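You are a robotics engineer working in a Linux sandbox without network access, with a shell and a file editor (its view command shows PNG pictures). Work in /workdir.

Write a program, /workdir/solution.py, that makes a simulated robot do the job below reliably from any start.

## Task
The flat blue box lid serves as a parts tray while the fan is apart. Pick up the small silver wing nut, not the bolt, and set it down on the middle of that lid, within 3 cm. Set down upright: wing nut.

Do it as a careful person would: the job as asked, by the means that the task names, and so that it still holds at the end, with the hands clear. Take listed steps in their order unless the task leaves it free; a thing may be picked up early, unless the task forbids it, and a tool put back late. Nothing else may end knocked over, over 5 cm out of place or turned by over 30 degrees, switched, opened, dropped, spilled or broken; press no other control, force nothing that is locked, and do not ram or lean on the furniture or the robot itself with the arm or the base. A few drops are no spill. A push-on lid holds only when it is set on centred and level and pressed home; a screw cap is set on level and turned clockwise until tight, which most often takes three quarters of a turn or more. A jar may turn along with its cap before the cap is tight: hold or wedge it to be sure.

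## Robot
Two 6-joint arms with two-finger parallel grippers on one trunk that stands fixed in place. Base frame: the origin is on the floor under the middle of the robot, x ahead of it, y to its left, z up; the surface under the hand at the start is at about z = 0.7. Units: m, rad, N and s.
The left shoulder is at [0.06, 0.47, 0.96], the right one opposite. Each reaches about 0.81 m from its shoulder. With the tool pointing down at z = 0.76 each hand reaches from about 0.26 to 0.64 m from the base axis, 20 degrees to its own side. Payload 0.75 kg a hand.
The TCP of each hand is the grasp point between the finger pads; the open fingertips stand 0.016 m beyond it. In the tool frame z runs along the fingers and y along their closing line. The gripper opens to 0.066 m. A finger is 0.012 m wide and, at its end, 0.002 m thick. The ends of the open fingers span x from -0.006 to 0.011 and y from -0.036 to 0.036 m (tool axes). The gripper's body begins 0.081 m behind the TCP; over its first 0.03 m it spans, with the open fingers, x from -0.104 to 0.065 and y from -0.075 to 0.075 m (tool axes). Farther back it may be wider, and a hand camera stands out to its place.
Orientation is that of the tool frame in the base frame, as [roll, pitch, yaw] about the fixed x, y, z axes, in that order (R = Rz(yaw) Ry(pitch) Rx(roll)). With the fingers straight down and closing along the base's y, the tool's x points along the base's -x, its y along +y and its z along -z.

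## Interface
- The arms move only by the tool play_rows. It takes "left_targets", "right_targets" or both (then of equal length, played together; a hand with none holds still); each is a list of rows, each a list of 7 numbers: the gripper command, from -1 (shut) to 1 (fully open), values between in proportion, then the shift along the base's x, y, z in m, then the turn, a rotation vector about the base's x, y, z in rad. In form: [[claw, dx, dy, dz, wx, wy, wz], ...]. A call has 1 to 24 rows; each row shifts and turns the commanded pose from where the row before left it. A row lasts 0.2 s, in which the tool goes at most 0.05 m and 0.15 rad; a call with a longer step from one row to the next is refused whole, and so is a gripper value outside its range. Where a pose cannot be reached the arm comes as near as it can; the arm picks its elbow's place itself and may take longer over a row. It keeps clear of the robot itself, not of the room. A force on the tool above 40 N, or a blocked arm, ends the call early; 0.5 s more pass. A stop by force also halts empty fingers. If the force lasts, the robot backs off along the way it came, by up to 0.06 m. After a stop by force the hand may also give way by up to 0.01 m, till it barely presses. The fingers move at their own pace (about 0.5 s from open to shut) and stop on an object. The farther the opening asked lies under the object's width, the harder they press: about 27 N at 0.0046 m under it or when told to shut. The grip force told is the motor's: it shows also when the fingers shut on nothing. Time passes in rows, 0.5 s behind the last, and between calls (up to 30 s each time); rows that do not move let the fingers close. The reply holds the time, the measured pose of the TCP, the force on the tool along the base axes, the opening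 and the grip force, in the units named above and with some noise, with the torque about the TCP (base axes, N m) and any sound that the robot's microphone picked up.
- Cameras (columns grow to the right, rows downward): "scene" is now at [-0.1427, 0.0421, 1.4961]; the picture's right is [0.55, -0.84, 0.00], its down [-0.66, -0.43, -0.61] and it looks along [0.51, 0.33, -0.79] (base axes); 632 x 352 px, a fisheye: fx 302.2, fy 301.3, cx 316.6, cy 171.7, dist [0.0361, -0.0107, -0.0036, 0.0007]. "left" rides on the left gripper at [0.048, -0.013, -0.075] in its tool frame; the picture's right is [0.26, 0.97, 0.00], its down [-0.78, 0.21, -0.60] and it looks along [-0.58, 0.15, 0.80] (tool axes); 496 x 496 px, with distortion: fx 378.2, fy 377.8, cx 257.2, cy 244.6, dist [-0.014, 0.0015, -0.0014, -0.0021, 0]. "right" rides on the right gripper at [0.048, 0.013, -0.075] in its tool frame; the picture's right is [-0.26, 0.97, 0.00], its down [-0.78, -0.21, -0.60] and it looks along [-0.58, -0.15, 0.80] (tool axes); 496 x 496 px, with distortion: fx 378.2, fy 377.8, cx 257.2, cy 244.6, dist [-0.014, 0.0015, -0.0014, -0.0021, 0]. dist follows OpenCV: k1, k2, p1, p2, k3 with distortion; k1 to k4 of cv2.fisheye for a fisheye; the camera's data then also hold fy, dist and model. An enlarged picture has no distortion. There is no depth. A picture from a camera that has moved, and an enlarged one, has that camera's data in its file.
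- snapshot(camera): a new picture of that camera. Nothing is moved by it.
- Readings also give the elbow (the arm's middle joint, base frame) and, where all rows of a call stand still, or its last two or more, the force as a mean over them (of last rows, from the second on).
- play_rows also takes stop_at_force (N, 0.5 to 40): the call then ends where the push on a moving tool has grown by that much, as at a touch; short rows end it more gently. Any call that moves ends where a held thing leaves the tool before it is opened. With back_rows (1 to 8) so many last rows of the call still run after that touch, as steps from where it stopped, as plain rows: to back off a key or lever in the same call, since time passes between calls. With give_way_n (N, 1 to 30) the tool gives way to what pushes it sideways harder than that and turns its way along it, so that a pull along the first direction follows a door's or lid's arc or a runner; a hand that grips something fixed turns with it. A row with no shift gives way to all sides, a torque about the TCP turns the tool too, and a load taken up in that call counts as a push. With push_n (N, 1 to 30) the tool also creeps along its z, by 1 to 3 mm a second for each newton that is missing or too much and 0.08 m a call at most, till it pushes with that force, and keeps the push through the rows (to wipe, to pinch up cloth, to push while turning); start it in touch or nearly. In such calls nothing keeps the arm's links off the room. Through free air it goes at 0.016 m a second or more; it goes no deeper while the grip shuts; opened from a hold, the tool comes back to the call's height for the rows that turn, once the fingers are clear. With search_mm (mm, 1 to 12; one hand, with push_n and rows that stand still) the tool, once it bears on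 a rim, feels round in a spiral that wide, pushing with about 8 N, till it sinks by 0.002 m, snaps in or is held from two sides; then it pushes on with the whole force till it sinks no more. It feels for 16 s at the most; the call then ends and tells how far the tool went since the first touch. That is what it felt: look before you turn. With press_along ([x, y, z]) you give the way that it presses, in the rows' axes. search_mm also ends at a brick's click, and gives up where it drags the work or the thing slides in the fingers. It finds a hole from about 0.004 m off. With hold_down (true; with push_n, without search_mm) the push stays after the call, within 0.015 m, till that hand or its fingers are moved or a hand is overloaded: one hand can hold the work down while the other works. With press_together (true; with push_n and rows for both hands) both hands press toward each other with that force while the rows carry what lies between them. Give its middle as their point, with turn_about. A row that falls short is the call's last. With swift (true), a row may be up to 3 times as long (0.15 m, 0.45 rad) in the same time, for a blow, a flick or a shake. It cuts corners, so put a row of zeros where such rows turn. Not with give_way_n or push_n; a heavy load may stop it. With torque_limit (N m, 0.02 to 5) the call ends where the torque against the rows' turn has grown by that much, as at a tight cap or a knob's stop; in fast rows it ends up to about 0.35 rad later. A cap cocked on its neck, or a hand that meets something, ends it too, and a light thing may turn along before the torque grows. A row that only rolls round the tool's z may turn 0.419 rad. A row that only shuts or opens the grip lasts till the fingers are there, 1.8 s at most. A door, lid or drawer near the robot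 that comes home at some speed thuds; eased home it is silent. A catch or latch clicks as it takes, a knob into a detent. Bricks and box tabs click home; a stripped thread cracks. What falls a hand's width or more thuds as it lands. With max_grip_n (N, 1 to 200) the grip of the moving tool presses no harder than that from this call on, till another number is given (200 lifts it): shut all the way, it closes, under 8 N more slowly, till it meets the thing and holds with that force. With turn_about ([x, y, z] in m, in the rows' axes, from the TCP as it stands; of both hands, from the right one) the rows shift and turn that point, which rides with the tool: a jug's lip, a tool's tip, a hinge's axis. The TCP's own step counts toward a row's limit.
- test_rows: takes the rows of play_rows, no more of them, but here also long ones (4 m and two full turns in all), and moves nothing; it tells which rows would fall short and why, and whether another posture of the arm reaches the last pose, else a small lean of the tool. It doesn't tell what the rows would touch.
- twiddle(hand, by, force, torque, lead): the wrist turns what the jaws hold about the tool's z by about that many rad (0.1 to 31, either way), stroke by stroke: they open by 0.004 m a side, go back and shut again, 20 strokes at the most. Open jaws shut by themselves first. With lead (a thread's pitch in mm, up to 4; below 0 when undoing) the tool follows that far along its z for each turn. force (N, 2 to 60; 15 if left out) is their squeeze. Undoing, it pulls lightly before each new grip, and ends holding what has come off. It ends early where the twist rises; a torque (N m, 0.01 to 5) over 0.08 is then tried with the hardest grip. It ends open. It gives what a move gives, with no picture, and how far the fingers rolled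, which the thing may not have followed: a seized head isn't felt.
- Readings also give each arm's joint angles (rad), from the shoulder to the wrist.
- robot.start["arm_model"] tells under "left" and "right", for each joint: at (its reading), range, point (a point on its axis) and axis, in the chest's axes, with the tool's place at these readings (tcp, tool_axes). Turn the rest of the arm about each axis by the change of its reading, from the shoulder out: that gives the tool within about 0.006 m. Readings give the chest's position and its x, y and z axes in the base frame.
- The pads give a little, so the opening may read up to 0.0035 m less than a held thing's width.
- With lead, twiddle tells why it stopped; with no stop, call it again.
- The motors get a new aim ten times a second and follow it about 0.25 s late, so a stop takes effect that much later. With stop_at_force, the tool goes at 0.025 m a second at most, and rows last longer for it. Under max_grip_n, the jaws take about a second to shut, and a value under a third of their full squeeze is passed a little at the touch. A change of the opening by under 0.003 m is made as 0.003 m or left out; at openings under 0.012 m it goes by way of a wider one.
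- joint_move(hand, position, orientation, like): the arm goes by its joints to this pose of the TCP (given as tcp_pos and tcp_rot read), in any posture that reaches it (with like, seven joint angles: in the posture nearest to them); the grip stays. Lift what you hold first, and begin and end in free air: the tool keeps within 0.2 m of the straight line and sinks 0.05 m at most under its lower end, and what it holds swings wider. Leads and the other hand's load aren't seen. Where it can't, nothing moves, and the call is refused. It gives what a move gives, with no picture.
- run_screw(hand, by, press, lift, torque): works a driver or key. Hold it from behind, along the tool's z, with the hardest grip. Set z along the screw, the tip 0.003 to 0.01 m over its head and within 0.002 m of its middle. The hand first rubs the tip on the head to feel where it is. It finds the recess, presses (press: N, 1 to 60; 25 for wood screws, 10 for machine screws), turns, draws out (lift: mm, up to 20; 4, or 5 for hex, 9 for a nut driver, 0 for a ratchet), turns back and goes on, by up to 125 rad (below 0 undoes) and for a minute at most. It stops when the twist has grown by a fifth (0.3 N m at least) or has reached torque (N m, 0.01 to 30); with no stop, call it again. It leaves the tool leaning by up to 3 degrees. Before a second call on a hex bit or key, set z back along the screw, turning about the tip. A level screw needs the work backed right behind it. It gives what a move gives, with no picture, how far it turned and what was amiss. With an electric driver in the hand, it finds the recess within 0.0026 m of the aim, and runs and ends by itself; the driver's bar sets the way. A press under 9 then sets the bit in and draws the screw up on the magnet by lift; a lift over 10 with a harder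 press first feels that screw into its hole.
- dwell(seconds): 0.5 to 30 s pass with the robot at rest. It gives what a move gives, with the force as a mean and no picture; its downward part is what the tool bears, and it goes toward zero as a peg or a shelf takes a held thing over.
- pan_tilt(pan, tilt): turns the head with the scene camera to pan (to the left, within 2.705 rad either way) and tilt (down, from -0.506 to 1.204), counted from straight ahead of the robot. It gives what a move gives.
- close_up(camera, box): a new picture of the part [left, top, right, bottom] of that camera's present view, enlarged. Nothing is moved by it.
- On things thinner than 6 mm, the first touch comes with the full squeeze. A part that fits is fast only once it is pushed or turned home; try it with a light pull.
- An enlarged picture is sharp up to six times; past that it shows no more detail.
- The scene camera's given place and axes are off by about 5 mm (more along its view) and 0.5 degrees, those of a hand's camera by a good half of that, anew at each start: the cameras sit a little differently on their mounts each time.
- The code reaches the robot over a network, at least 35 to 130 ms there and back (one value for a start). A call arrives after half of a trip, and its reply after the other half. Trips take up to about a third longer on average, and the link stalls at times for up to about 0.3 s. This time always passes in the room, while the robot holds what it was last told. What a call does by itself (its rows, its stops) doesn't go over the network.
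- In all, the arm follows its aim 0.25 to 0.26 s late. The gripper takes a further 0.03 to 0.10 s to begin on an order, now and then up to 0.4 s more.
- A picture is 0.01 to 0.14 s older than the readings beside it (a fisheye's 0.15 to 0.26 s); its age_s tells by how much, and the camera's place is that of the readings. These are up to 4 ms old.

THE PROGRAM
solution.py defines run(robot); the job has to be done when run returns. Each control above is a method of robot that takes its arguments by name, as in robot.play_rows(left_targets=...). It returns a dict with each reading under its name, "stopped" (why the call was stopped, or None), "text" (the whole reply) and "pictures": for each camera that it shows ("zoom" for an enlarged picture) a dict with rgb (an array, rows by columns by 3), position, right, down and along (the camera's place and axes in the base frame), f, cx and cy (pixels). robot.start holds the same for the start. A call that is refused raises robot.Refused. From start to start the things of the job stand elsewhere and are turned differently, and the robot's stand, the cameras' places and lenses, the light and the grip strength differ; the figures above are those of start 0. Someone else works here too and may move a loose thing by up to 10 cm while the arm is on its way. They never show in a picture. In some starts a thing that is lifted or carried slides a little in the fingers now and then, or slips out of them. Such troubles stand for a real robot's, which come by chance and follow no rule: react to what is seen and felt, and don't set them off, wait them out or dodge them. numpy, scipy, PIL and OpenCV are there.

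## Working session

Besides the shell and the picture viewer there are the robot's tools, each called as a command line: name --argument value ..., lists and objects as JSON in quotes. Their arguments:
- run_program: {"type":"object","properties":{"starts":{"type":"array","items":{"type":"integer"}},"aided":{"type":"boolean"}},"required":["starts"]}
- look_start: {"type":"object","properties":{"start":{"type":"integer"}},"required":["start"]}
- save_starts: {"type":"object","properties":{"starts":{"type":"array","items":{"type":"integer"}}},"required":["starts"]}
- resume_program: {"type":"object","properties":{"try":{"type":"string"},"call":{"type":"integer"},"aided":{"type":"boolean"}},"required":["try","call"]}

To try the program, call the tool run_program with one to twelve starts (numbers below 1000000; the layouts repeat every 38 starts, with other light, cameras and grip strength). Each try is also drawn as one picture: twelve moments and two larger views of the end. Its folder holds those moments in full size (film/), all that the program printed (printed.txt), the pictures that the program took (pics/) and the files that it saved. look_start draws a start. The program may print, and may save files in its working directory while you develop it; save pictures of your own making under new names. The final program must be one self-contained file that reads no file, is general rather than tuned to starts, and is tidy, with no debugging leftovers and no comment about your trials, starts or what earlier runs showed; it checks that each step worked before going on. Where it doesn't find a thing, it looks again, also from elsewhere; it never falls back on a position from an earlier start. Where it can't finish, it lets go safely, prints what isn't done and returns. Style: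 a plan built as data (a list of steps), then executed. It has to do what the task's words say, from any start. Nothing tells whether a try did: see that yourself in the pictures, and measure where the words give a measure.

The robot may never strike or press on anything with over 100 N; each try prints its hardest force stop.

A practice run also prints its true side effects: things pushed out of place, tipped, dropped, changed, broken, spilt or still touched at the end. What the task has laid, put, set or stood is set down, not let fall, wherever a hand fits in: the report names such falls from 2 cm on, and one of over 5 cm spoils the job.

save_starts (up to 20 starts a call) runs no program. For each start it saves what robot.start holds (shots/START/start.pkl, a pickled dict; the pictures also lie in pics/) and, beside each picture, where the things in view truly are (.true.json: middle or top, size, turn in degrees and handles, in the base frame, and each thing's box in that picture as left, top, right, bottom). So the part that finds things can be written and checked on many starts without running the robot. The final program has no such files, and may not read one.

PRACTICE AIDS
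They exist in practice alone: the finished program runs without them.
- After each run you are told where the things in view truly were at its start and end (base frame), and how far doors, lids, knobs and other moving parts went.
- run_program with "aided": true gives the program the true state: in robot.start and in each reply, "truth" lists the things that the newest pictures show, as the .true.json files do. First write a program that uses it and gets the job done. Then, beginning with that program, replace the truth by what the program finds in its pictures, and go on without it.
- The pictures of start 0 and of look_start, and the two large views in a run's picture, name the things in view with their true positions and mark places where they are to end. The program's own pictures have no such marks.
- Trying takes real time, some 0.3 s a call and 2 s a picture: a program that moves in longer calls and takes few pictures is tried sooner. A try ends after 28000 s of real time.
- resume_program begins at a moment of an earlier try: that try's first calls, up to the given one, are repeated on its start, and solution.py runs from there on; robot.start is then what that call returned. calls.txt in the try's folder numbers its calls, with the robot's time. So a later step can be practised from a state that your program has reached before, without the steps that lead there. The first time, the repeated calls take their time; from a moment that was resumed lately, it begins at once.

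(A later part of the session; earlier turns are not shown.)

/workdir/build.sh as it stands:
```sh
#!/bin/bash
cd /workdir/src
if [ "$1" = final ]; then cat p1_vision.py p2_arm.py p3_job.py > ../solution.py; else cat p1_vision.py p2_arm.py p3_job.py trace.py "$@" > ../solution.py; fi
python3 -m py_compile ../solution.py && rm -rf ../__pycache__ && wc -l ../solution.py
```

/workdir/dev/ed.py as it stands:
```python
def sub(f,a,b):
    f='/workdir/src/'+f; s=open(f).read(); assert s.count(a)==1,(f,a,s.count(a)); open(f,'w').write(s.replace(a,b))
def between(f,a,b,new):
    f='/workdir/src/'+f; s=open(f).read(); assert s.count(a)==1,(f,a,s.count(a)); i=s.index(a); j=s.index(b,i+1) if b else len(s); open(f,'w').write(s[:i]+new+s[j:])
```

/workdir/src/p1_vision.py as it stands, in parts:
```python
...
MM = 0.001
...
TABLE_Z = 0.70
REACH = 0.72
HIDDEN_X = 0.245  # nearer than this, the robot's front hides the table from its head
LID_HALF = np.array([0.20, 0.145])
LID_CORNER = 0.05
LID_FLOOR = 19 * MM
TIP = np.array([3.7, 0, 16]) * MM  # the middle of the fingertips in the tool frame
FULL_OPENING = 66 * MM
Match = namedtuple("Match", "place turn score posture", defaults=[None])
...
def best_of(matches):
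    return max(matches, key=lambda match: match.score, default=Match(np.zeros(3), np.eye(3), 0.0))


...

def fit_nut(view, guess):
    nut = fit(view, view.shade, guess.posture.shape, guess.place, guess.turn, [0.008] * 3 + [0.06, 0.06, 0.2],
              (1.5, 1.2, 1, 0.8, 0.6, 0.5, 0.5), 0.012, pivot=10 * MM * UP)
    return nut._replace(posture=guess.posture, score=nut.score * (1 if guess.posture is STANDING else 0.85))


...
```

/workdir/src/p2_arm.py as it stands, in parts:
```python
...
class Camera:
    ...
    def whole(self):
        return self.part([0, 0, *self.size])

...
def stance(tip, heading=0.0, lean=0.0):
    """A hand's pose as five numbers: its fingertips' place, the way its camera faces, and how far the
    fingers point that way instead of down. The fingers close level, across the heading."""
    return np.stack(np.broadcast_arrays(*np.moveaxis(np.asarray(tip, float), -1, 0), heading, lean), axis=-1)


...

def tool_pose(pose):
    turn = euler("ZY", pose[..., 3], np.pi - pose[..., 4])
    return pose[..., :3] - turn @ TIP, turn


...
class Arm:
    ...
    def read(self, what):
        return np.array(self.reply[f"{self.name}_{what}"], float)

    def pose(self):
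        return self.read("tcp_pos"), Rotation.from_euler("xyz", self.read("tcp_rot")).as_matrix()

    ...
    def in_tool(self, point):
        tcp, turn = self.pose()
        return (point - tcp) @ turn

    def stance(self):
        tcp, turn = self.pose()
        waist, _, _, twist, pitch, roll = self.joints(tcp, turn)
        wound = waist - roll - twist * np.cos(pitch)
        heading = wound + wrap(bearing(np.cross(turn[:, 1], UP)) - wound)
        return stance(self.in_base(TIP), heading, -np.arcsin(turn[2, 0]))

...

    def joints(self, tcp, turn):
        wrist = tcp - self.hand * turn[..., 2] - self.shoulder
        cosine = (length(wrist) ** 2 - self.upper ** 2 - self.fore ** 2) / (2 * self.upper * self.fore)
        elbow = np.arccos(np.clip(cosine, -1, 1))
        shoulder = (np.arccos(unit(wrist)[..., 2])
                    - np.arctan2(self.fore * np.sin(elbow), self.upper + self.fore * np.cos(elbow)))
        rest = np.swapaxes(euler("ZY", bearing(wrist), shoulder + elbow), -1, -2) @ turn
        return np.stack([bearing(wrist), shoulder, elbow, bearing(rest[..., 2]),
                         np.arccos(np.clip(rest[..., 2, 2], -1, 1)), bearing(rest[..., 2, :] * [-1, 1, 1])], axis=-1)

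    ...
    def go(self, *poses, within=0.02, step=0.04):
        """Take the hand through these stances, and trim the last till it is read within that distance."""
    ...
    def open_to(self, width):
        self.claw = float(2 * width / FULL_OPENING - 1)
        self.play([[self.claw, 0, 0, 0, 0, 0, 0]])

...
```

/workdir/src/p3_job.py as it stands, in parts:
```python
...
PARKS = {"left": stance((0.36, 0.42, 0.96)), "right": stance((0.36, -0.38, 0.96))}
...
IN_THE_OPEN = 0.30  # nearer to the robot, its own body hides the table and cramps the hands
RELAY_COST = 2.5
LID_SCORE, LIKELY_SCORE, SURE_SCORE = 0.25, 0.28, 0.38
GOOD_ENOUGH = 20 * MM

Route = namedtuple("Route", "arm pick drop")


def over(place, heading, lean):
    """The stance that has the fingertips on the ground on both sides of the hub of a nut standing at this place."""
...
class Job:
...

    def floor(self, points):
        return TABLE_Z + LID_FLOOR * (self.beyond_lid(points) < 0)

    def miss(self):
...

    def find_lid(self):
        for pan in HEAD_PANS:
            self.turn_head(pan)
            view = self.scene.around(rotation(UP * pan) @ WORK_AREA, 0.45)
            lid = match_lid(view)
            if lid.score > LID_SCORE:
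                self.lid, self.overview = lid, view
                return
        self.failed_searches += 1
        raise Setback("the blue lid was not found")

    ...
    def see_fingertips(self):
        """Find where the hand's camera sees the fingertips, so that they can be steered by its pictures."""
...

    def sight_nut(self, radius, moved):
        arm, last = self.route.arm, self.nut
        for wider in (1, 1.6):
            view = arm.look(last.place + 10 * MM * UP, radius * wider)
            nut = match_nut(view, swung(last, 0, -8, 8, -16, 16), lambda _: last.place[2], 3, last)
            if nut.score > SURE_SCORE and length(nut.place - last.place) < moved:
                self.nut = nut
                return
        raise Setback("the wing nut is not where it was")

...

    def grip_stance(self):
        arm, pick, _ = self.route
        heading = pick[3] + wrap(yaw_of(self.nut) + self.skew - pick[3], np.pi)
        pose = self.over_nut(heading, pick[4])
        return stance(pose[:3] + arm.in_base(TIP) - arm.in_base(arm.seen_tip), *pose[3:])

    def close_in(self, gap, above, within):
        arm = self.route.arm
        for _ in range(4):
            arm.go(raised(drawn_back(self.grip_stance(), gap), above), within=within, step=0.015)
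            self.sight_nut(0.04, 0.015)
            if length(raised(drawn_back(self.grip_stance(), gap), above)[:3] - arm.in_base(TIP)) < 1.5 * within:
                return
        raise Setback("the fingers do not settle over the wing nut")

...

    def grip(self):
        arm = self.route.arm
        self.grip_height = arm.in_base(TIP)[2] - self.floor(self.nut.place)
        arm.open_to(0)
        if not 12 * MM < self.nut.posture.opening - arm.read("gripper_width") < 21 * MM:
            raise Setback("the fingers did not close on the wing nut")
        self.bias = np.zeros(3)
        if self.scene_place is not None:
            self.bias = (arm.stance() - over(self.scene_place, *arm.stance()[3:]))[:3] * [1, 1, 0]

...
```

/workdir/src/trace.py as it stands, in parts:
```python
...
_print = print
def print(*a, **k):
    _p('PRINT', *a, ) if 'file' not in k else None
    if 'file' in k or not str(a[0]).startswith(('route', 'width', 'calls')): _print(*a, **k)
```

run_program --starts '[101,73,107,108,109,110,111,112,113,114,115,116]' --aided true

```text
start 101: the program ran to its end; ended at 141 s after 114 calls; force stops 0; side effects: none; picture: runs/026_start101/film.png
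truly, at the start (base frame, m): box lid middle [0.433, 0.089, 0.712], turned 96.0 degrees; bolt middle [0.5, -0.17, 0.709], turned -90.0 degrees; paint brush middle [0.61, -0.28, 0.708], turned 5.0 degrees; sponge middle [0.73, -0.115, 0.716]
truly, at the end (base frame, m): wing nut middle [0.435, 0.085, 0.729], turned 98.0 degrees; box lid middle [0.432, 0.086, 0.712], turned 96.0 degrees; bolt middle [0.5, -0.17, 0.709], turned -90.0 degrees; paint brush middle [0.61, -0.28, 0.708], turned 5.0 degrees; fourth rim clip of the small front guard middle [0.697, -0.473, 0.779], turned to 70.0 degrees (shut 0.0, open 70.0)
truly, parts that move: fourth rim clip of the small front guard turns from 0 (shut) to 70 (open) degrees: 70 at the start, 70 to 70 on the way, 70 at the end
Done: the wing nut stands 6 mm from the middle of the lid.

start 73: the program ran to its end; ended at 162 s after 124 calls; force stops 0; side effects: none; picture: runs/026_start73/film.png
truly, at the start (base frame, m): box lid middle [0.44, 0.157, 0.712], turned -77.0 degrees; bolt middle [0.55, -0.17, 0.709], turned -90.0 degrees; paint brush middle [0.66, -0.28, 0.708], turned 5.0 degrees; sponge middle [0.78, -0.115, 0.716]
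truly, at the end (base frame, m): wing nut middle [0.438, 0.156, 0.729], turned 105.0 degrees; box lid middle [0.436, 0.156, 0.712], turned -78.0 degrees; bolt middle [0.55, -0.17, 0.709], turned -90.0 degrees; paint brush middle [0.66, -0.28, 0.708], turned 5.0 degrees; fourth rim clip of the small front guard middle [0.747, -0.473, 0.779], turned to 70.0 degrees (shut 0.0, open 70.0)
truly, parts that move: fourth rim clip of the small front guard turns from 0 (shut) to 70 (open) degrees: 70 at the start, 70 to 70 on the way, 70 at the end
Could not hover over the wing nut: the wing nut is not where it was.
Done: the wing nut stands 4 mm from the middle of the lid.

start 107: the program ran to its end; ended at 254 s after 191 calls; force stops 0; side effects: none; picture: runs/026_start107/film.png
truly, at the start (base frame, m): box lid middle [0.346, 0.118, 0.712], turned 127.0 degrees; bolt middle [0.45, -0.17, 0.709], turned -90.0 degrees; paint brush middle [0.56, -0.28, 0.708], turned 5.0 degrees; sponge middle [0.68, -0.115, 0.716]
truly, at the end (base frame, m): wing nut middle [0.364, 0.113, 0.729], turned 59.0 degrees; box lid middle [0.349, 0.116, 0.712], turned 127.0 degrees; paint brush middle [0.56, -0.28, 0.708], turned 5.0 degrees; bolt middle [0.45, -0.17, 0.709], turned -90.0 degrees; fourth rim clip of the small front guard middle [0.647, -0.473, 0.779], turned to 70.0 degrees (shut 0.0, open 70.0)
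truly, parts that move: fourth rim clip of the small front guard turns from 0 (shut) to 70 (open) degrees: 70 at the start, 70 to 70 on the way, 70 at the end
Could not come nearer: the wing nut is not where it was.
Could not put the fingers round the wing nut: the right arm was stopped: out of reach.
Done: the wing nut stands 14 mm from the middle of the lid.

start 108: the program ran to its end; ended at 185 s after 147 calls; force stops 0; side effects: none; picture: runs/026_start108/film.png
truly, at the start (base frame, m): wing nut middle [0.406, -0.136, 0.71], turned 75.0 degrees; box lid middle [0.364, 0.134, 0.712], turned -10.0 degrees; bolt middle [0.45, -0.17, 0.709], turned -90.0 degrees; paint brush middle [0.56, -0.28, 0.708], turned 5.0 degrees; sponge middle [0.68, -0.115, 0.716]; washing up bowl middle [0.79, 0.14, 0.775], turned -90.0 degrees
truly, at the end (base frame, m): wing nut middle [0.372, 0.132, 0.729], turned 63.0 degrees; box lid middle [0.368, 0.13, 0.712], turned -10.0 degrees; paint brush middle [0.56, -0.28, 0.708], turned 5.0 degrees; fourth rim clip of the small front guard middle [0.647, -0.473, 0.779], turned to 70.0 degrees (shut 0.0, open 70.0); bolt middle [0.45, -0.17, 0.709], turned -90.0 degrees
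truly, parts that move: fourth rim clip of the small front guard turns from 0 (shut) to 70 (open) degrees: 70 at the start, 70 to 70 on the way, 70 at the end
Could not come nearer: the wing nut is not where it was.
Done: the wing nut stands 2 mm from the middle of the lid.

start 109: the program ran to its end; ended at 200 s after 121 calls; force stops 0; side effects: none; picture: runs/026_start109/film.png
truly, at the start (base frame, m): box lid middle [0.54, 0.002, 0.712], turned -127.0 degrees; bolt middle [0.339, -0.226, 0.709], turned -135.0 degrees; sponge middle [0.541, -0.35, 0.716]; paint brush middle [0.339, -0.382, 0.708], turned -40.0 degrees; washing up bowl middle [0.799, -0.247, 0.775], turned -135.0 degrees
truly, at the end (base frame, m): wing nut middle [0.522, 0.01, 0.729], turned -132.0 degrees; box lid middle [0.537, 0.003, 0.712], turned -127.0 degrees; paint brush middle [0.339, -0.382, 0.708], turned -40.0 degrees; bolt middle [0.339, -0.226, 0.709], turned -135.0 degrees; sponge middle [0.541, -0.35, 0.716]; small smoke-grey fan impeller middle [0.337, -0.757, 0.738], turned -135.0 degrees
Could not hover over the wing nut: the wing nut is not where it was.
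Done: the wing nut stands 15 mm from the middle of the lid.

start 110: the program ran to its end; ended at 181 s after 132 calls; force stops 0; side effects: none; picture: runs/026_start110/film.png
truly, at the start (base frame, m): box lid middle [0.371, 0.152, 0.712], turned 4.0 degrees; bolt middle [0.45, -0.22, 0.709], turned -90.0 degrees; paint brush middle [0.56, -0.33, 0.708], turned 5.0 degrees; sponge middle [0.68, -0.165, 0.716]
truly, at the end (base frame, m): wing nut middle [0.376, 0.151, 0.729], turned 90.0 degrees; box lid middle [0.371, 0.152, 0.712], turned 4.0 degrees; bolt middle [0.45, -0.22, 0.709], turned -90.0 degrees; paint brush middle [0.56, -0.33, 0.708], turned 5.0 degrees; fourth rim clip of the small front guard middle [0.647, -0.523, 0.779], turned to 70.0 degrees (shut 0.0, open 70.0)
truly, parts that move: fourth rim clip of the small front guard turns from 0 (shut) to 70 (open) degrees: 70 at the start, 70 to 70 on the way, 70 at the end
Could not come nearer: the wing nut is not where it was.
Done: the wing nut stands 4 mm from the middle of the lid.

start 111: the program ran to its end; ended at 156 s after 126 calls; force stops 0; side effects: none; picture: runs/026_start111/film.png
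truly, at the start (base frame, m): box lid middle [0.44, 0.157, 0.712], turned -77.0 degrees; bolt middle [0.55, -0.17, 0.709], turned -90.0 degrees; paint brush middle [0.66, -0.28, 0.708], turned 5.0 degrees; sponge middle [0.78, -0.115, 0.716]
truly, at the end (base frame, m): wing nut middle [0.441, 0.158, 0.729], turned 90.0 degrees; box lid middle [0.437, 0.157, 0.712], turned -78.0 degrees; bolt middle [0.55, -0.17, 0.709], turned -90.0 degrees; paint brush middle [0.66, -0.28, 0.708], turned 5.0 degrees; fourth rim clip of the small front guard middle [0.747, -0.473, 0.779], turned to 70.0 degrees (shut 0.0, open 70.0)
truly, parts that move: fourth rim clip of the small front guard turns from 0 (shut) to 70 (open) degrees: 70 at the start, 70 to 70 on the way, 70 at the end
Could not hover over the wing nut: the wing nut is not where it was.
Done: the wing nut stands 7 mm from the middle of the lid.

start 112: the program ran to its end; ended at 73 s after 60 calls; force stops 0; side effects: none; picture: runs/026_start112/film.png
truly, at the start (base frame, m): box lid middle [0.368, 0.183, 0.712], turned 2.0 degrees; bolt middle [0.45, -0.17, 0.709], turned -90.0 degrees; paint brush middle [0.56, -0.28, 0.708], turned 5.0 degrees; sponge middle [0.68, -0.115, 0.716]; washing up bowl middle [0.79, 0.14, 0.775], turned -90.0 degrees
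truly, at the end (base frame, m): wing nut middle [0.369, 0.183, 0.729], turned 2.0 degrees; box lid middle [0.368, 0.183, 0.712], turned 2.0 degrees; paint brush middle [0.56, -0.28, 0.708], turned 5.0 degrees; bolt middle [0.45, -0.17, 0.709], turned -90.0 degrees; fourth rim clip of the small front guard middle [0.647, -0.473, 0.779], turned to 70.0 degrees (shut 0.0, open 70.0)
truly, parts that move: fourth rim clip of the small front guard turns from 0 (shut) to 70 (open) degrees: 70 at the start, 70 to 70 on the way, 70 at the end
Done: the wing nut stands 2 mm from the middle of the lid.

start 113: the program ran to its end; ended at 148 s after 121 calls; force stops 0; side effects: none; picture: runs/026_start113/film.png
truly, at the start (base frame, m): wing nut middle [0.417, -0.139, 0.71], turned 4.0 degrees; box lid middle [0.465, 0.133, 0.712], turned 91.0 degrees; bolt middle [0.5, -0.17, 0.709], turned -90.0 degrees; paint brush middle [0.61, -0.28, 0.708], turned 5.0 degrees; sponge middle [0.73, -0.115, 0.716]
truly, at the end (base frame, m): wing nut middle [0.459, 0.135, 0.729], turned 74.0 degrees; box lid middle [0.464, 0.132, 0.712], turned 91.0 degrees; bolt middle [0.5, -0.17, 0.709], turned -90.0 degrees; paint brush middle [0.61, -0.28, 0.708], turned 5.0 degrees; fourth rim clip of the small front guard middle [0.697, -0.473, 0.779], turned to 70.0 degrees (shut 0.0, open 70.0)
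truly, parts that move: fourth rim clip of the small front guard turns from 0 (shut) to 70 (open) degrees: 70 at the start, 70 to 70 on the way, 70 at the end
Done: the wing nut stands 3 mm from the middle of the lid.

start 114: the program ran to its end; ended at 80 s after 66 calls; force stops 0; side effects: none; picture: runs/026_start114/film.png
truly, at the start (base frame, m): wing nut middle [0.384, -0.197, 0.71], turned 129.0 degrees; box lid middle [0.354, 0.034, 0.712], turned 9.0 degrees; bolt middle [0.45, -0.22, 0.709], turned -90.0 degrees; paint brush middle [0.56, -0.33, 0.708], turned 5.0 degrees; sponge middle [0.68, -0.165, 0.716]
truly, at the end (base frame, m): wing nut middle [0.35, 0.038, 0.729], turned 61.0 degrees; box lid middle [0.351, 0.032, 0.712], turned 9.0 degrees; bolt middle [0.45, -0.22, 0.709], turned -90.0 degrees; paint brush middle [0.56, -0.33, 0.708], turned 5.0 degrees; fourth rim clip of the small front guard middle [0.647, -0.523, 0.779], turned to 70.0 degrees (shut 0.0, open 70.0)
truly, parts that move: fourth rim clip of the small front guard turns from 0 (shut) to 70 (open) degrees: 70 at the start, 70 to 70 on the way, 70 at the end
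Done: the wing nut stands 6 mm from the middle of the lid.

start 115: the program ran to its end; ended at 154 s after 125 calls; force stops 0; side effects: none; picture: runs/026_start115/film.png
truly, at the start (base frame, m): box lid middle [0.304, 0.178, 0.712], turned -98.0 degrees; bolt middle [0.4, -0.17, 0.709], turned -90.0 degrees; paint brush middle [0.51, -0.28, 0.708], turned 5.0 degrees; sponge middle [0.63, -0.115, 0.716]; fourth rim clip of the small front guard middle [0.597, -0.473, 0.779], turned to 70.0 degrees (shut 0.0, open 70.0); washing up bowl middle [0.74, 0.14, 0.775], turned -90.0 degrees
truly, at the end (base frame, m): wing nut middle [0.309, 0.181, 0.729], turned 44.0 degrees; box lid middle [0.304, 0.178, 0.712], turned -98.0 degrees; fourth rim clip of the small front guard middle [0.597, -0.473, 0.779], turned to 70.0 degrees (shut 0.0, open 70.0); paint brush middle [0.51, -0.28, 0.708], turned 5.0 degrees; bolt middle [0.4, -0.17, 0.709], turned -90.0 degrees
truly, parts that move: fourth rim clip of the small front guard turns from 0 (shut) to 70 (open) degrees: 70 at the start, 70 to 70 on the way, 70 at the end; fifth rim clip of the small front guard turns from 0 (shut) to 70 (open) degrees: 70 at the start, 70 to 70 on the way, 70 at the end
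Could not come nearer: the wing nut is not where it was.
Done: the wing nut stands 4 mm from the middle of the lid.

start 116: the program ran to its end; ended at 129 s after 112 calls; force stops 0; side effects: none; picture: runs/026_start116/film.png
truly, at the start (base frame, m): wing nut middle [0.287, -0.137, 0.71], turned 43.0 degrees; box lid middle [0.314, 0.172, 0.712], turned 119.0 degrees; bolt middle [0.4, -0.17, 0.709], turned -90.0 degrees; paint brush middle [0.51, -0.28, 0.708], turned 5.0 degrees; sponge middle [0.63, -0.115, 0.716]; washing up bowl middle [0.74, 0.14, 0.775], turned -90.0 degrees; fourth rim clip of the small front guard middle [0.597, -0.473, 0.779], turned to 70.0 degrees (shut 0.0, open 70.0)
truly, at the end (base frame, m): wing nut middle [0.312, 0.174, 0.729], turned 35.0 degrees; box lid middle [0.312, 0.175, 0.712], turned 118.0 degrees; fourth rim clip of the small front guard middle [0.597, -0.473, 0.779], turned to 70.0 degrees (shut 0.0, open 70.0); paint brush middle [0.51, -0.28, 0.708], turned 5.0 degrees; bolt middle [0.4, -0.17, 0.709], turned -90.0 degrees
truly, parts that move: fourth rim clip of the small front guard turns from 0 (shut) to 70 (open) degrees: 70 at the start, 70 to 70 on the way, 70 at the end
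Done: the wing nut stands 2 mm from the middle of the lid.
```

```bash
cd /workdir/dev; python3 an.py 026; cd ..; grep -n "out of reach" -B8 runs/026_start107/trace.txt | cut -c1-330 | head -30; grep -n "route\|width\| lid 0" runs/026_start107/trace.txt runs/026_start109/trace.txt | grep -v "PRINT route" | cut -c1-160
```

```text
start101 r2 w 11.6,11.6 miss 3 lid 3  F17 tilt4 sc0.57 
start107 r3 w 11.6 miss 15 lid 4  F21 tilt5 sc0.41 come nearer@18:'is not where it was') | put the fing@75:'right arm was stopped: out of reach')
start108 r3 w 11.8,12.0 miss 4 lid 6  F13 tilt4 sc0.49 come nearer@18:'is not where it was') | grip it moved [ 4. -1.  0.]
start109 r2 w 11.9 miss 17 lid 3  F14 tilt4 sc0.56 hover over t@29:'is not where it was') | RELEASE moved [-10. -95.   0.]
start110 r3 w 11.7,11.7 miss 5 lid 0  F20 tilt3 sc0.56 come nearer@17:'is not where it was')
start111 r3 w 11.8,11.8 miss 4 lid 3  F15 tilt3 sc0.57 hover over t@14:'is not where it was') | RELEASE moved [-17. -75.   0.]
start112 r1 w 11.7 miss 1 lid 0  F11 tilt1 sc0.62 
start113 r2 w 11.5,11.5 miss 6 lid 1  F13 tilt3 sc0.54 
start114 r1 w 11.9 miss 6 lid 4  F12 tilt4 sc0.55 
start115 r3 w 11.7,11.7 miss 6 lid 0  F14 tilt2 sc0.51 come nearer@18:'is not where it was')
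start116 r2 w 11.6,11.7 miss 1 lid 4  F19 tilt2 sc0.53 
start73 r3 w 11.8,11.8 miss 2 lid 4  F15 tilt3 sc0.49 hover over t@61:'is not where it was') | RELEASE moved [43. 40.  0.]
104-      #76 r n2 tip [ 199.7 -190.7   13.6] w 30.0 F [2.6 3.1 5.7] t 110.1  
105-      #77 r n2 tip [ 199.5 -190.9   13.4] w 30.0 F [2.7 2.8 5.5] t 111.1  
106-      #78 r n2 tip [ 199.4 -191.2   13.3] w 30.0 F [2.2 1.5 4.8] t 112.0  
107-      #79 r n2 tip [ 199.2 -191.3   13.2] w 30.0 F [1.7 1.3 3.8] t 113.0  
108-      #80 r n2 tip [ 199.2 -191.8   13.1] w 30.0 F [1.4 1.4 4.4] t 113.9  
109-      #81 r n2 tip [ 199.  -191.9   13. ] w 30.0 F [1.4 1.5 5.1] t 114.9  
110-      #82 r n2 tip [ 198.9 -192.1   12.9] w 30.0 F [ 1.7 -0.3  4.7] t 115.8  
111-      #83 r n2 tip [ 198.2 -189.9   12. ] w 30.0 F [-4.6 -8.8  7.2] t 116.8  
112:      #84 r n2 tip [ 198.8 -188.7   11.7] w 30.0 F [1.1 1.3 3.3] t 117.5  ["right hand out of reach, approached as far as the arm can: row 1 (row 1: the arm would meet the robot's body; short by 0.005 m and 0.017 rad)"]
113:!! Setback('the right arm was stopped: out of reach')
114:PRINT Could not put the fingers round the wing nut: the right arm was stopped: out of reach.
runs/026_start107/trace.txt:9:   #7 lid 0.48 [355.7 120.9   0. ] [0.346, 0.118, 0.712]
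runs/026_start107/trace.txt:14:== choose a hand and a route #9
runs/026_start107/trace.txt:18:   route right (0.279 -0.156 h28 l5) -> (0.330 0.010 h30 l5) 
runs/026_start107/trace.txt:44:   #26 lid 0.48 [355.8 120.9   0. ] [0.346, 0.118, 0.712]
runs/026_start107/trace.txt:64:== choose a hand and a route #43
runs/026_start107/trace.txt:86:   route right (0.211 -0.204 h190 l15) -> (0.300 0.041 h105 l15) 
runs/026_start107/trace.txt:124:   #90 lid 0.49 [355.8 120.9   0. ] [0.346, 0.118, 0.712]
runs/026_start107/trace.txt:141:== choose a hand and a route #104
runs/026_start107/trace.txt:178:   route right (0.207 -0.207 h191 l35) -> (0.357 0.123 h60 l35) 
runs/026_start107/trace.txt:208:PRINT width 11.6 bias [0. 0. 0.]
runs/026_start107/trace.txt:263:   #189 lid 0.49 [358.8 118.7  -0. ] [0.349, 0.116, 0.712]
runs/026_start109/trace.txt:9:   #7 lid 0.62 [528.5   8.2   0. ] [0.54, 0.002, 0.712]
runs/026_start109/trace.txt:27:== choose a hand and a route #21
runs/026_start109/trace.txt:33:   route right (0.233 -0.002 h145 l35) -> (0.530 0.010 h45 l35) 
runs/026_start109/trace.txt:57:   #40 lid 0.62 [527.8   8.2   0. ] [0.54, 0.002, 0.712]
runs/026_start109/trace.txt:77:== choose a hand and a route #57
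runs/026_start109/trace.txt:83:   route right (0.222 -0.096 h144 l35) -> (0.529 0.010 h45 l35) 
runs/026_start109/trace.txt:112:PRINT width 11.9 bias [0. 0. 0.]
runs/026_start109/trace.txt:183:   #117 lid 0.62 [524.9   8.8   0. ] [0.537, 0.003, 0.712]
```

```bash
cd /workdir/dev; cat > sc.py <<'E'
import re,glob,sys,numpy as np,collections
T=collections.defaultdict(list);F=collections.defaultdict(list); fing=[]; lids=[]
for pre in sys.argv[1:]:
  for f in sorted(glob.glob('/workdir/runs/%s_*/trace.txt'%pre)):
    step=None; L=open(f).read().split('\n'); name=f.split('/')[3]
    for i,l in enumerate(L):
        if l.startswith('=='): step=l[3:].split('#')[0].strip()
        m=re.search(r'#(\d+) fingers (\S+)',l)
        if m: fing.append((float(m.group(2)),name))
        m=re.search(r'#(\d+) lid (\S+)',l)
        if m: lids.append((float(m.group(2)),name))
        m=re.search(r'#(\d+) nut (\S+) \[(.*?)\] P(\d).*px/mm (\S+) .*\(\[(.*?)\], (\S+), (\S+)\)',l)
        if m:
            p=np.array([float(x) for x in m.group(3).split()]); t=np.array([float(x) for x in m.group(6).split(',')])*1000
            ok=np.linalg.norm(p[:2]-t[:2])<22
            if float(m.group(8))>10 and ok: continue
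            (T if ok else F)[step[:12]].append((float(m.group(2)),name[:3]+name[9:],m.group(1),'P'+m.group(4)))
for k in T: v=sorted(T[k]); print('true',k,len(v),np.percentile([x[0] for x in v],[1,5,50]).round(2),v[:5])
for k in F: v=sorted(F[k]); print('false',k,len(v),np.percentile([x[0] for x in v],[50,95,99]).round(2),v[-6:])
print(sorted(fing)[:8],len(fing)); print(sorted(set(lids))[:6])
E
python3 sc.py 019 020 025 026 | tr -d "'" | cut -c1-300
```

```text
true find the win 159 [0.34 0.43 0.53] [(0.24, 026107, 36, P0), (0.33, 026109, 8, P0), (0.35, 025106, 9, P0), (0.35, 026109, 9, P0), (0.37, 025106, 8, P0)]
true hover over t 52 [0.31 0.38 0.56] [(0.28, 025103, 22, P0), (0.34, 026111, 17, P0), (0.34, 026111, 18, P0), (0.41, 026107, 67, P0), (0.44, 025104, 18, P0)]
true come nearer 50 [0.29 0.51 0.6 ] [(0.22, 025100, 18, P0), (0.37, 025100, 19, P0), (0.51, 025105, 18, P0), (0.51, 026115, 21, P0), (0.53, 026107, 147, P0)]
true come down to 42 [0.53 0.53 0.6 ] [(0.53, 02595, 21, P0), (0.53, 02598, 22, P0), (0.53, 026108, 97, P0), (0.54, 025105, 20, P0), (0.55, 02596, 21, P0)]
true put the fing 44 [0.51 0.52 0.62] [(0.5, 02595, 32, P0), (0.52, 02598, 106, P0), (0.52, 026108, 52, P0), (0.53, 026108, 111, P0), (0.53, 026116, 83, P0)]
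false find the win 43 [0.23 0.32 0.33] [(0.31, 025101, 113, P0), (0.31, 026109, 11, P0), (0.32, 026107, 95, P0), (0.32, 026109, 44, P0), (0.32, 026109, 45, P0), (0.33, 026109, 12, P0)]
false put the fing 1 [0.6 0.6 0.6] [(0.6, 025101, 194, P1)]
false hover over t 7 [0.22 0.27 0.27] [(0.21, 02673, 65, P0), (0.22, 026109, 33, P0), (0.22, 026109, 34, P0), (0.25, 02599, 18, P0), (0.26, 02673, 64, P0), (0.27, 02599, 17, P0)]
false come nearer 9 [0.19 0.21 0.22] [(0.19, 026107, 20, P0), (0.19, 026110, 19, P0), (0.19, 026110, 20, P0), (0.2, 025106, 42, P0), (0.2, 026107, 21, P0), (0.22, 026108, 22, P0)]
[(0.27, 026_start108), (0.28, 020_start78), (0.29, 026_start115), (0.29, 026_start116), (0.31, 019_start70), (0.31, 020_start77), (0.32, 019_start66), (0.32, 025_start104)] 82
[(0.26, 020_start78), (0.33, 020_start76), (0.34, 020_start76), (0.41, 026_start112), (0.42, 019_start74), (0.43, 019_start66)]
```

```bash
cd /workdir/dev; cat > /tmp/e.py <<'E'
from ed import *
between('p3_job.py','''    def see_fingertips(self):''','''    def sight_nut(self''','''    def see_fingertips(self):
        """Find where the hand's camera sees the fingertips, so that they can be steered by its pictures.
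        If no background shows them clearly, the camera's given place has to do."""
        arm, sightings = self.route.arm, [Match(TIP, None, 0.22)]
        if arm.seen_tip is not None:
            return
        arm.open_to(FULL_OPENING)
        for shift in ((0, 0, -0.02), (0, -0.15 * np.sign(arm.shoulder[1]), -0.05), (0.1, 0, -0.03)):
            arm.go(PARKS[arm.name] + [*shift, 0, 0])
            fingers = match_fingers(arm.camera.whole(), *arm.pose())
            sightings.append(fingers._replace(place=arm.in_tool(fingers.place + fingers.turn @ TIP)))
            if fingers.score > 0.33:
                break
        arm.seen_tip = best_of(sightings).place

''')
E
PYTHONPATH=. python3 /tmp/e.py; cd ..; cat > src/t_pan.py <<'E'

# dev: lid from another head pose, nominal fingertips
import os as _os
_r0 = run
def run(robot):
    global HEAD_PANS, match_fingers
    HEAD_PANS = (0.4, 0) if robot.start['left_tcp_pos'][0] * 1e4 % 2 < 1 else (-0.4, 0)
    _print('pans', HEAD_PANS)
    _m = match_fingers
    match_fingers = lambda *a: _m(*a)._replace(score=0.1)
    _r0(robot)
E
./build.sh t_pan.py
```

```text
1088 ../solution.py
```

run_program --starts '[117,118,119,120,121,122]' --aided true

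```text
start 117: the program ran to its end; ended at 178 s after 134 calls; force stops 0; side effects: none; picture: runs/027_start117/film.png
truly, at the start (base frame, m): box lid middle [0.333, 0.159, 0.712], turned -10.0 degrees; bolt middle [0.4, -0.17, 0.709], turned -90.0 degrees; paint brush middle [0.51, -0.28, 0.708], turned 5.0 degrees; sponge middle [0.63, -0.115, 0.716]; washing up bowl middle [0.74, 0.14, 0.775], turned -90.0 degrees; fourth rim clip of the small front guard middle [0.597, -0.473, 0.779], turned to 70.0 degrees (shut 0.0, open 70.0)
truly, at the end (base frame, m): wing nut middle [0.331, 0.162, 0.729], turned 77.0 degrees; box lid middle [0.327, 0.16, 0.712], turned -10.0 degrees; fourth rim clip of the small front guard middle [0.597, -0.473, 0.779], turned to 70.0 degrees (shut 0.0, open 70.0); paint brush middle [0.51, -0.28, 0.708], turned 5.0 degrees; bolt middle [0.4, -0.17, 0.709], turned -90.0 degrees
truly, parts that move: fourth rim clip of the small front guard turns from 0 (shut) to 70 (open) degrees: 70 at the start, 70 to 70 on the way, 70 at the end; fifth rim clip of the small front guard turns from 0 (shut) to 70 (open) degrees: 70 at the start, 70 to 70 on the way, 70 at the end; third rim clip of the small front guard turns from 0 (shut) to 70 (open) degrees: 70 at the start, 70 to 70 on the way, 70 at the end
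pans (0.4, 0)
Done: the wing nut stands 3 mm from the middle of the lid.

start 118: the program ran to its end; ended at 122 s after 107 calls; force stops 0; side effects: none; picture: runs/027_start118/film.png
truly, at the start (base frame, m): wing nut middle [0.306, -0.066, 0.71], turned -119.0 degrees; box lid middle [0.305, 0.276, 0.712], turned -176.0 degrees; bolt middle [0.4, -0.12, 0.709], turned -90.0 degrees; paint brush middle [0.51, -0.23, 0.708], turned 5.0 degrees; sponge middle [0.63, -0.065, 0.716]; washing up bowl middle [0.74, 0.19, 0.775], turned -90.0 degrees
truly, at the end (base frame, m): wing nut middle [0.31, 0.275, 0.729], turned -119.0 degrees; box lid middle [0.303, 0.277, 0.712], turned -176.0 degrees; fourth rim clip of the small front guard middle [0.597, -0.423, 0.779], turned to 70.0 degrees (shut 0.0, open 70.0); paint brush middle [0.51, -0.23, 0.708], turned 5.0 degrees; bolt middle [0.4, -0.12, 0.709], turned -90.0 degrees; black sling bag middle [0.481, -0.696, 0.722]
truly, parts that move: fourth rim clip of the small front guard turns from 0 (shut) to 70 (open) degrees: 70 at the start, 70 to 70 on the way, 70 at the end
pans (0.4, 0)
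Could not come nearer: the wing nut is not where it was.
Done: the wing nut stands 6 mm from the middle of the lid.

start 119: the program ran to its end; ended at 172 s after 157 calls; force stops 0; side effects: none; picture: runs/027_start119/film.png
truly, at the start (base frame, m): box lid middle [0.39, 0.157, 0.712], turned 169.0 degrees; bolt middle [0.5, -0.22, 0.709], turned -90.0 degrees; paint brush middle [0.61, -0.33, 0.708], turned 5.0 degrees; sponge middle [0.73, -0.165, 0.716]
truly, at the end (base frame, m): wing nut middle [0.39, 0.16, 0.729], turned 65.0 degrees; box lid middle [0.388, 0.16, 0.712], turned 168.0 degrees; bolt middle [0.5, -0.22, 0.709], turned -90.0 degrees; paint brush middle [0.61, -0.33, 0.708], turned 5.0 degrees; fourth rim clip of the small front guard middle [0.697, -0.523, 0.779], turned to 70.0 degrees (shut 0.0, open 70.0)
truly, parts that move: fourth rim clip of the small front guard turns from 0 (shut) to 70 (open) degrees: 70 at the start, 70 to 70 on the way, 70 at the end
pans (0.4, 0)
Done: the wing nut stands 1 mm from the middle of the lid.

start 120: the program ran to its end; ended at 171 s after 138 calls; force stops 0; side effects: none; picture: runs/027_start120/film.png
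truly, at the start (base frame, m): box lid middle [0.427, 0.057, 0.712], turned -164.0 degrees; bolt middle [0.5, -0.22, 0.709], turned -90.0 degrees; paint brush middle [0.61, -0.33, 0.708], turned 5.0 degrees; sponge middle [0.73, -0.165, 0.716]; fourth rim clip of the small front guard middle [0.697, -0.523, 0.779], turned to 70.0 degrees (shut 0.0, open 70.0)
truly, at the end (base frame, m): wing nut middle [0.428, 0.056, 0.729], turned 75.0 degrees; box lid middle [0.426, 0.057, 0.712], turned -164.0 degrees; bolt middle [0.5, -0.22, 0.709], turned -90.0 degrees; paint brush middle [0.61, -0.33, 0.708], turned 5.0 degrees; fourth rim clip of the small front guard middle [0.697, -0.523, 0.779], turned to 70.0 degrees (shut 0.0, open 70.0)
truly, parts that move: fourth rim clip of the small front guard turns from 0 (shut) to 70 (open) degrees: 70 at the start, 70 to 70 on the way, 70 at the end
pans (0.4, 0)
Could not come nearer: the wing nut is not where it was.
Done: the wing nut stands 2 mm from the middle of the lid.

start 121: the program ran to its end; ended at 165 s after 131 calls; force stops 0; side effects: none; picture: runs/027_start121/film.png
truly, at the start (base frame, m): wing nut middle [0.337, -0.093, 0.71], turned -111.0 degrees; box lid middle [0.353, 0.161, 0.712], turned 167.0 degrees; bolt middle [0.45, -0.12, 0.709], turned -90.0 degrees; paint brush middle [0.56, -0.23, 0.708], turned 5.0 degrees; sponge middle [0.68, -0.065, 0.716]; washing up bowl middle [0.79, 0.19, 0.775], turned -90.0 degrees
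truly, at the end (base frame, m): wing nut middle [0.347, 0.165, 0.729], turned -122.0 degrees; box lid middle [0.344, 0.166, 0.712], turned 167.0 degrees; fourth rim clip of the small front guard middle [0.647, -0.423, 0.779], turned to 70.0 degrees (shut 0.0, open 70.0); paint brush middle [0.56, -0.23, 0.708], turned 5.0 degrees; bolt middle [0.45, -0.12, 0.709], turned -90.0 degrees; black sling bag middle [0.531, -0.696, 0.722]
truly, parts that move: fourth rim clip of the small front guard turns from 0 (shut) to 70 (open) degrees: 70 at the start, 70 to 70 on the way, 70 at the end; third rim clip of the small front guard turns from 0 (shut) to 70 (open) degrees: 70 at the start, 70 to 70 on the way, 70 at the end; fifth rim clip of the small front guard turns from 0 (shut) to 70 (open) degrees: 70 at the start, 70 to 70 on the way, 70 at the end
pans (-0.4, 0)
Done: the wing nut stands 3 mm from the middle of the lid.

start 122: the program ran to its end; ended at 152 s after 122 calls; force stops 0; side effects: none; picture: runs/027_start122/film.png
truly, at the start (base frame, m): box lid middle [0.357, 0.14, 0.712], turned -114.0 degrees; bolt middle [0.45, -0.17, 0.709], turned -90.0 degrees; paint brush middle [0.56, -0.28, 0.708], turned 5.0 degrees; sponge middle [0.68, -0.115, 0.716]; fourth rim clip of the small front guard middle [0.647, -0.473, 0.779], turned to 70.0 degrees (shut 0.0, open 70.0)
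truly, at the end (base frame, m): wing nut middle [0.36, 0.138, 0.729], turned 106.0 degrees; box lid middle [0.358, 0.14, 0.712], turned -114.0 degrees; paint brush middle [0.56, -0.28, 0.708], turned 5.0 degrees; bolt middle [0.45, -0.17, 0.709], turned -90.0 degrees; fourth rim clip of the small front guard middle [0.647, -0.473, 0.779], turned to 70.0 degrees (shut 0.0, open 70.0)
truly, parts that move: fourth rim clip of the small front guard turns from 0 (shut) to 70 (open) degrees: 70 at the start, 70 to 70 on the way, 70 at the end; third rim clip of the small front guard turns from 0 (shut) to 70 (open) degrees: 70 at the start, 70 to 70 on the way, 70 at the end
pans (0.4, 0)
Done: the wing nut stands 2 mm from the middle of the lid.
```

```bash
cd /workdir/dev; python3 an.py 027; grep -h " lid 0" ../runs/027*/trace.txt | cut -c1-80 | sort -k3 | awk '{print $3}' | tr '\n' ' '; echo; grep -n "== \|box lid" ../runs/027_start121/trace.txt | cut -c1-100 | grep -B1 "box lid" | head -60
```

```text
start117 r2 w 11.7,11.7 miss 4 lid 6  F14 tilt4 sc0.50 RELEASE moved [-6.  2.  0.]
start118 r2 w 11.8 miss 7 lid 2  F18 tilt2 sc0.56 come nearer@20:'is not where it was')
start119 r2 w 11.8,11.8 miss 2 lid 4  F15 tilt3 sc0.54 
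start120 r3 w 11.6,11.6 miss 2 lid 1  F22 tilt2 sc0.61 come nearer@20:'is not where it was') | grip it moved [ 3. -5.  0.]
start121 r2 w 11.8,11.8 miss 3 lid 10  F14 tilt1 sc0.41 RELEASE moved [-6.  5.  0.]
start122 r2 w 11.5,11.5 miss 3 lid 1  F13 tilt3 sc0.57 
0.40 0.41 0.41 0.43 0.44 0.45 0.46 0.46 0.46 0.48 0.48 0.49 0.49 0.49 0.49 0.49 0.53 0.53 0.53 
1:== clear the view #0
5:                     true box lid [0.353, 0.161, 0.712] 167.0 0
--
105:== let go and withdraw #70
108:                     true box lid [0.352, 0.162, 0.712] 167.0 0
110:                     true box lid [0.352, 0.161, 0.712] 167.0 0
--
196:== let go and withdraw #122
199:                     true box lid [0.344, 0.166, 0.712] 167.0 0
```

```bash
cd /workdir/dev; cat > /tmp/e.py <<'E'
from ed import *
sub('p1_vision.py','''REACH = 0.72
''','''REACH = 0.72  # from the robot's axis; nothing farther off can be fetched
''')
sub('p1_vision.py','''LID_HALF = np.array([0.20, 0.145])
LID_CORNER = 0.05
LID_FLOOR = 19 * MM
''','''LID_HALF = np.array([0.20, 0.145])  # half its length and width
LID_CORNER = 0.05
LID_FLOOR = 19 * MM  # the height at which things rest on it
''')
sub('p1_vision.py','''def fit_nut(view, guess):
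''','''def fit_nut(view, guess):
    """A fallen nut has to match more clearly than a standing one, for it has more ways to look like other things."""
''')
sub('p2_arm.py','''def tool_pose(pose):
''','''def tool_pose(pose):
    """The TCP's place and the tool's axes in a stance."""
''')
sub('p2_arm.py','''    def joints(self, tcp, turn):
''','''    def joints(self, tcp, turn):
        """The joint angles that give this pose; pose_at is its inverse."""
''')
sub('p3_job.py','''RELAY_COST = 2.5
LID_SCORE, LIKELY_SCORE, SURE_SCORE = 0.25, 0.28, 0.38
GOOD_ENOUGH = 20 * MM
''','''RELAY_COST = 2.5
GOOD_ENOUGH = 20 * MM  # of the 30 mm allowed; the rest is left for errors of sight

# How well an outline has to match a picture.
LID_SCORE = 0.25
LIKELY_SCORE, SURE_SCORE = 0.28, 0.38
FAINT_FINGERS, CLEAR_FINGERS = 0.22, 0.33
''')
sub('p3_job.py','[Match(TIP, None, 0.22)]','[Match(TIP, None, FAINT_FINGERS)]')
sub('p3_job.py','fingers.score > 0.33','fingers.score > CLEAR_FINGERS')
sub('p3_job.py','''    def floor(self, points):
''','''    def floor(self, points):
        """The height of the table or, where it lies, of the lid."""
''')
sub('p3_job.py','''    def find_lid(self):
''','''    def find_lid(self):
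        """Look straight ahead, then to either side."""
''')
sub('p3_job.py','''    def sight_nut(self, radius, moved):
''','''    def sight_nut(self, radius, moved):
        """See the nut anew from the hand. It has to be about where it was."""
''')
sub('p3_job.py','''    def grip_stance(self):
''','''    def grip_stance(self):
        """Where the hand has to be read for the fingertips, as its camera sees them, to be round the nut."""
''')
sub('p3_job.py','''    def close_in(self, gap, above, within):
''','''    def close_in(self, gap, above, within):
        """Steer by the hand's camera to so far behind and above the grip."""
''')
sub('p3_job.py','''    def grip(self):
''','''    def grip(self):
        """The fingers have to stop at the nut's width."""
''')
E
PYTHONPATH=. python3 /tmp/e.py; cd ..; ./build.sh final; awk 'length>120{print FILENAME": "FNR": "length}' solution.py; python3 - <<'E'
import ast,re
s=open('/workdir/solution.py').read()
t=ast.parse(s)
names=[n.name for n in ast.walk(t) if isinstance(n,(ast.FunctionDef,ast.ClassDef))]
names+=[x.id for n in t.body if isinstance(n,ast.Assign) for tg in n.targets for x in ast.walk(tg) if isinstance(x,ast.Name)]
print([n for n in names if len(re.findall(r'\b'+n+r'\b',s))<2])
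E
sed -n '/^# -.* the job/,$p' solution.py | sed -n '1,135p'
```

```text
1014 ../solution.py
[]
# ---------------------------------------------------------------- the job

PARKS = {"left": stance((0.36, 0.42, 0.96)), "right": stance((0.36, -0.38, 0.96))}
HEAD_PANS, HEAD_TILT = (0.0, 0.4, -0.4), 0.95
WORK_AREA = np.array([0.42, 0.07, TABLE_Z])
SCENE_SPOTS = [np.array([x, y, TABLE_Z]) for x, y in ((0.37, -0.12), (0.37, 0.18), (0.37, -0.36), (0.62, -0.1))]
HAND_SPOTS = [np.array([x, y, TABLE_Z]) for x in (0.21, 0.34) for y in (-0.11, 0, -0.22, 0.11, -0.33, 0.22)]

HEADINGS = np.arange(-180, 180, 15) * DEG
LEANS = np.arange(-30, 46, 5) * DEG
SKEWS = np.array([0, -12, 12, -24, 24]) * DEG

HOVER_GAP = 70 * MM
CARRY_HEIGHT = 40 * MM
HANG = 12 * MM  # how much lower the nut hangs once it is swung up by its wing tips
IN_THE_OPEN = 0.30  # nearer to the robot, its own body hides the table and cramps the hands
RELAY_COST = 2.5
GOOD_ENOUGH = 20 * MM  # of the 30 mm allowed; the rest is left for errors of sight

# How well an outline has to match a picture.
LID_SCORE = 0.25
LIKELY_SCORE, SURE_SCORE = 0.28, 0.38
FAINT_FINGERS, CLEAR_FINGERS = 0.22, 0.33

Route = namedtuple("Route", "arm pick drop")


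def over(place, heading, lean):
    """The stance that has the fingertips on the ground on both sides of the hub of a nut standing at this place."""
    slant = np.sin(lean)[..., None]
    return stance(place + 4 * MM * slant * level(heading) + (1 + 5 * np.abs(slant)) * MM * UP, heading, lean)


def lean_cost(lean):
    """A leaning hand comes near the table with its body."""
    leans, costs = (-36, -20, -10, 0, 10, 20, 35, 51), (11, 0.7, 0.15, 0, 0.15, 0.6, 2, 11)
    return np.interp(lean / DEG, leans, costs, np.inf, np.inf)


def in_the_open(pose):
    return np.maximum(pose, [IN_THE_OPEN, *pose[1:]])


def way_in(pick):
    hover = drawn_back(pick, HOVER_GAP)
    return [in_the_open(raised(hover, 0.06)), hover]


def way_out(pose, height):
    """Up by that height, and out from under the robot's front."""
    above = pose + [np.clip(0.22 - pose[0], 0, 0.025), 0, height, 0, 0]
    return [above, in_the_open(above)]


class Job:
    """What is known of the scene, and the actions that the steps of the plan name."""

    def __init__(self, robot):
        self.robot = robot
        self.arms = {name: Arm(robot, name) for name in PARKS}
        self.pan = self.scene = self.overview = self.lid = self.nut = self.route = None
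        self.failed_routes, self.failed_searches = [], 0
        self.skew = self.grip_height = 0.0
        self.scene_place = None  # where the head saw the nut
        self.bias = np.zeros(3)  # from where the head sees a place to where the hand is read when it is there

    def beyond_lid(self, points):
        return outside_lid((points - self.lid.place) @ self.lid.turn)

    def floor(self, points):
        """The height of the table or, where it lies, of the lid."""
        return TABLE_Z + LID_FLOOR * (self.beyond_lid(points) < 0)

    def miss(self):
        return length((self.nut.place - self.lid.place)[:2])

    def is_done(self):
        return self.nut.posture is STANDING and self.miss() < GOOD_ENOUGH

    def over_nut(self, heading, lean):
        return over(self.nut.place + self.nut.posture.ledge * UP, heading, lean)

    # -- survey

    def park(self, arm):
        here = arm.stance()
        if length(here - PARKS[arm.name]) > 0.04:
            above = raised(in_the_open(here), max(0.86 - here[2], 0))
            ways = [[above + [ahead, 0, 0, 0, 0], PARKS[arm.name]] for ahead in (0, 0.05, 0.1)]
            arm.go(*next(filter(arm.can_follow, ways), ways[0]))

    def clear_view(self):
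        for arm in self.arms.values():
            self.park(arm)

    def turn_head(self, pan):
        if pan != self.pan:
            self.robot.pan_tilt(pan=pan, tilt=HEAD_TILT)
            self.scene = Camera(self.robot, "scene", self.robot.snapshot(camera="scene")["pictures"]["scene"])
            self.pan = pan

    def find_lid(self):
        """Look straight ahead, then to either side."""
        for pan in HEAD_PANS:
            self.turn_head(pan)
            view = self.scene.around(rotation(UP * pan) @ WORK_AREA, 0.45)
            lid = match_lid(view)
            if lid.score > LID_SCORE:
                self.lid, self.overview = lid, view
                return
        self.failed_searches += 1
        raise Setback("the blue lid was not found")

    def examine(self, look, spot, radius):
        """The best match of the nut near that spot. A likely one is checked in a closer picture."""
        may_have_fallen = self.route or self.failed_routes or self.failed_searches
        rests = [rest for rest in ANY_REST if may_have_fallen or rest.posture is STANDING]
        nut = match_nut(look(spot, radius), rests, self.floor)
        if nut.score < LIKELY_SCORE:
            return nut
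        view = look(nut.place + 10 * MM * UP, 0.055)
        nut = match_nut(view, ANY_REST, self.floor, 4, nut)
        return nut._replace(place=view.at_height(nut.place, self.floor(nut.place)))

    def take_lookout(self, spot):
        """Bring a hand to where its camera sees that spot past the robot's front. Gives the arm, if one can."""
        poses = stance(spot + 0.16 * UP - 0.09 * level(HEADINGS), HEADINGS, 20 * DEG)
        cramped = (np.maximum(IN_THE_OPEN - poses[:, 0], 0) / 0.03) ** 2
        options = [(cost + length((arm.unwound(pose) - arm.stance()) * [2, 2, 2, 0.1, 0]), arm, arm.unwound(pose))
                   for arm in self.arms.values() for pose, cost in zip(poses, arm.strain(poses) + cramped) if cost < 5]
        for _, arm, pose in sorted(options, key=lambda option: option[0]):
            self.park(next(other for other in self.arms.values() if other is not arm))
            if arm.can_follow([pose]):
                arm.claw = 1.0
                arm.go(pose)
```

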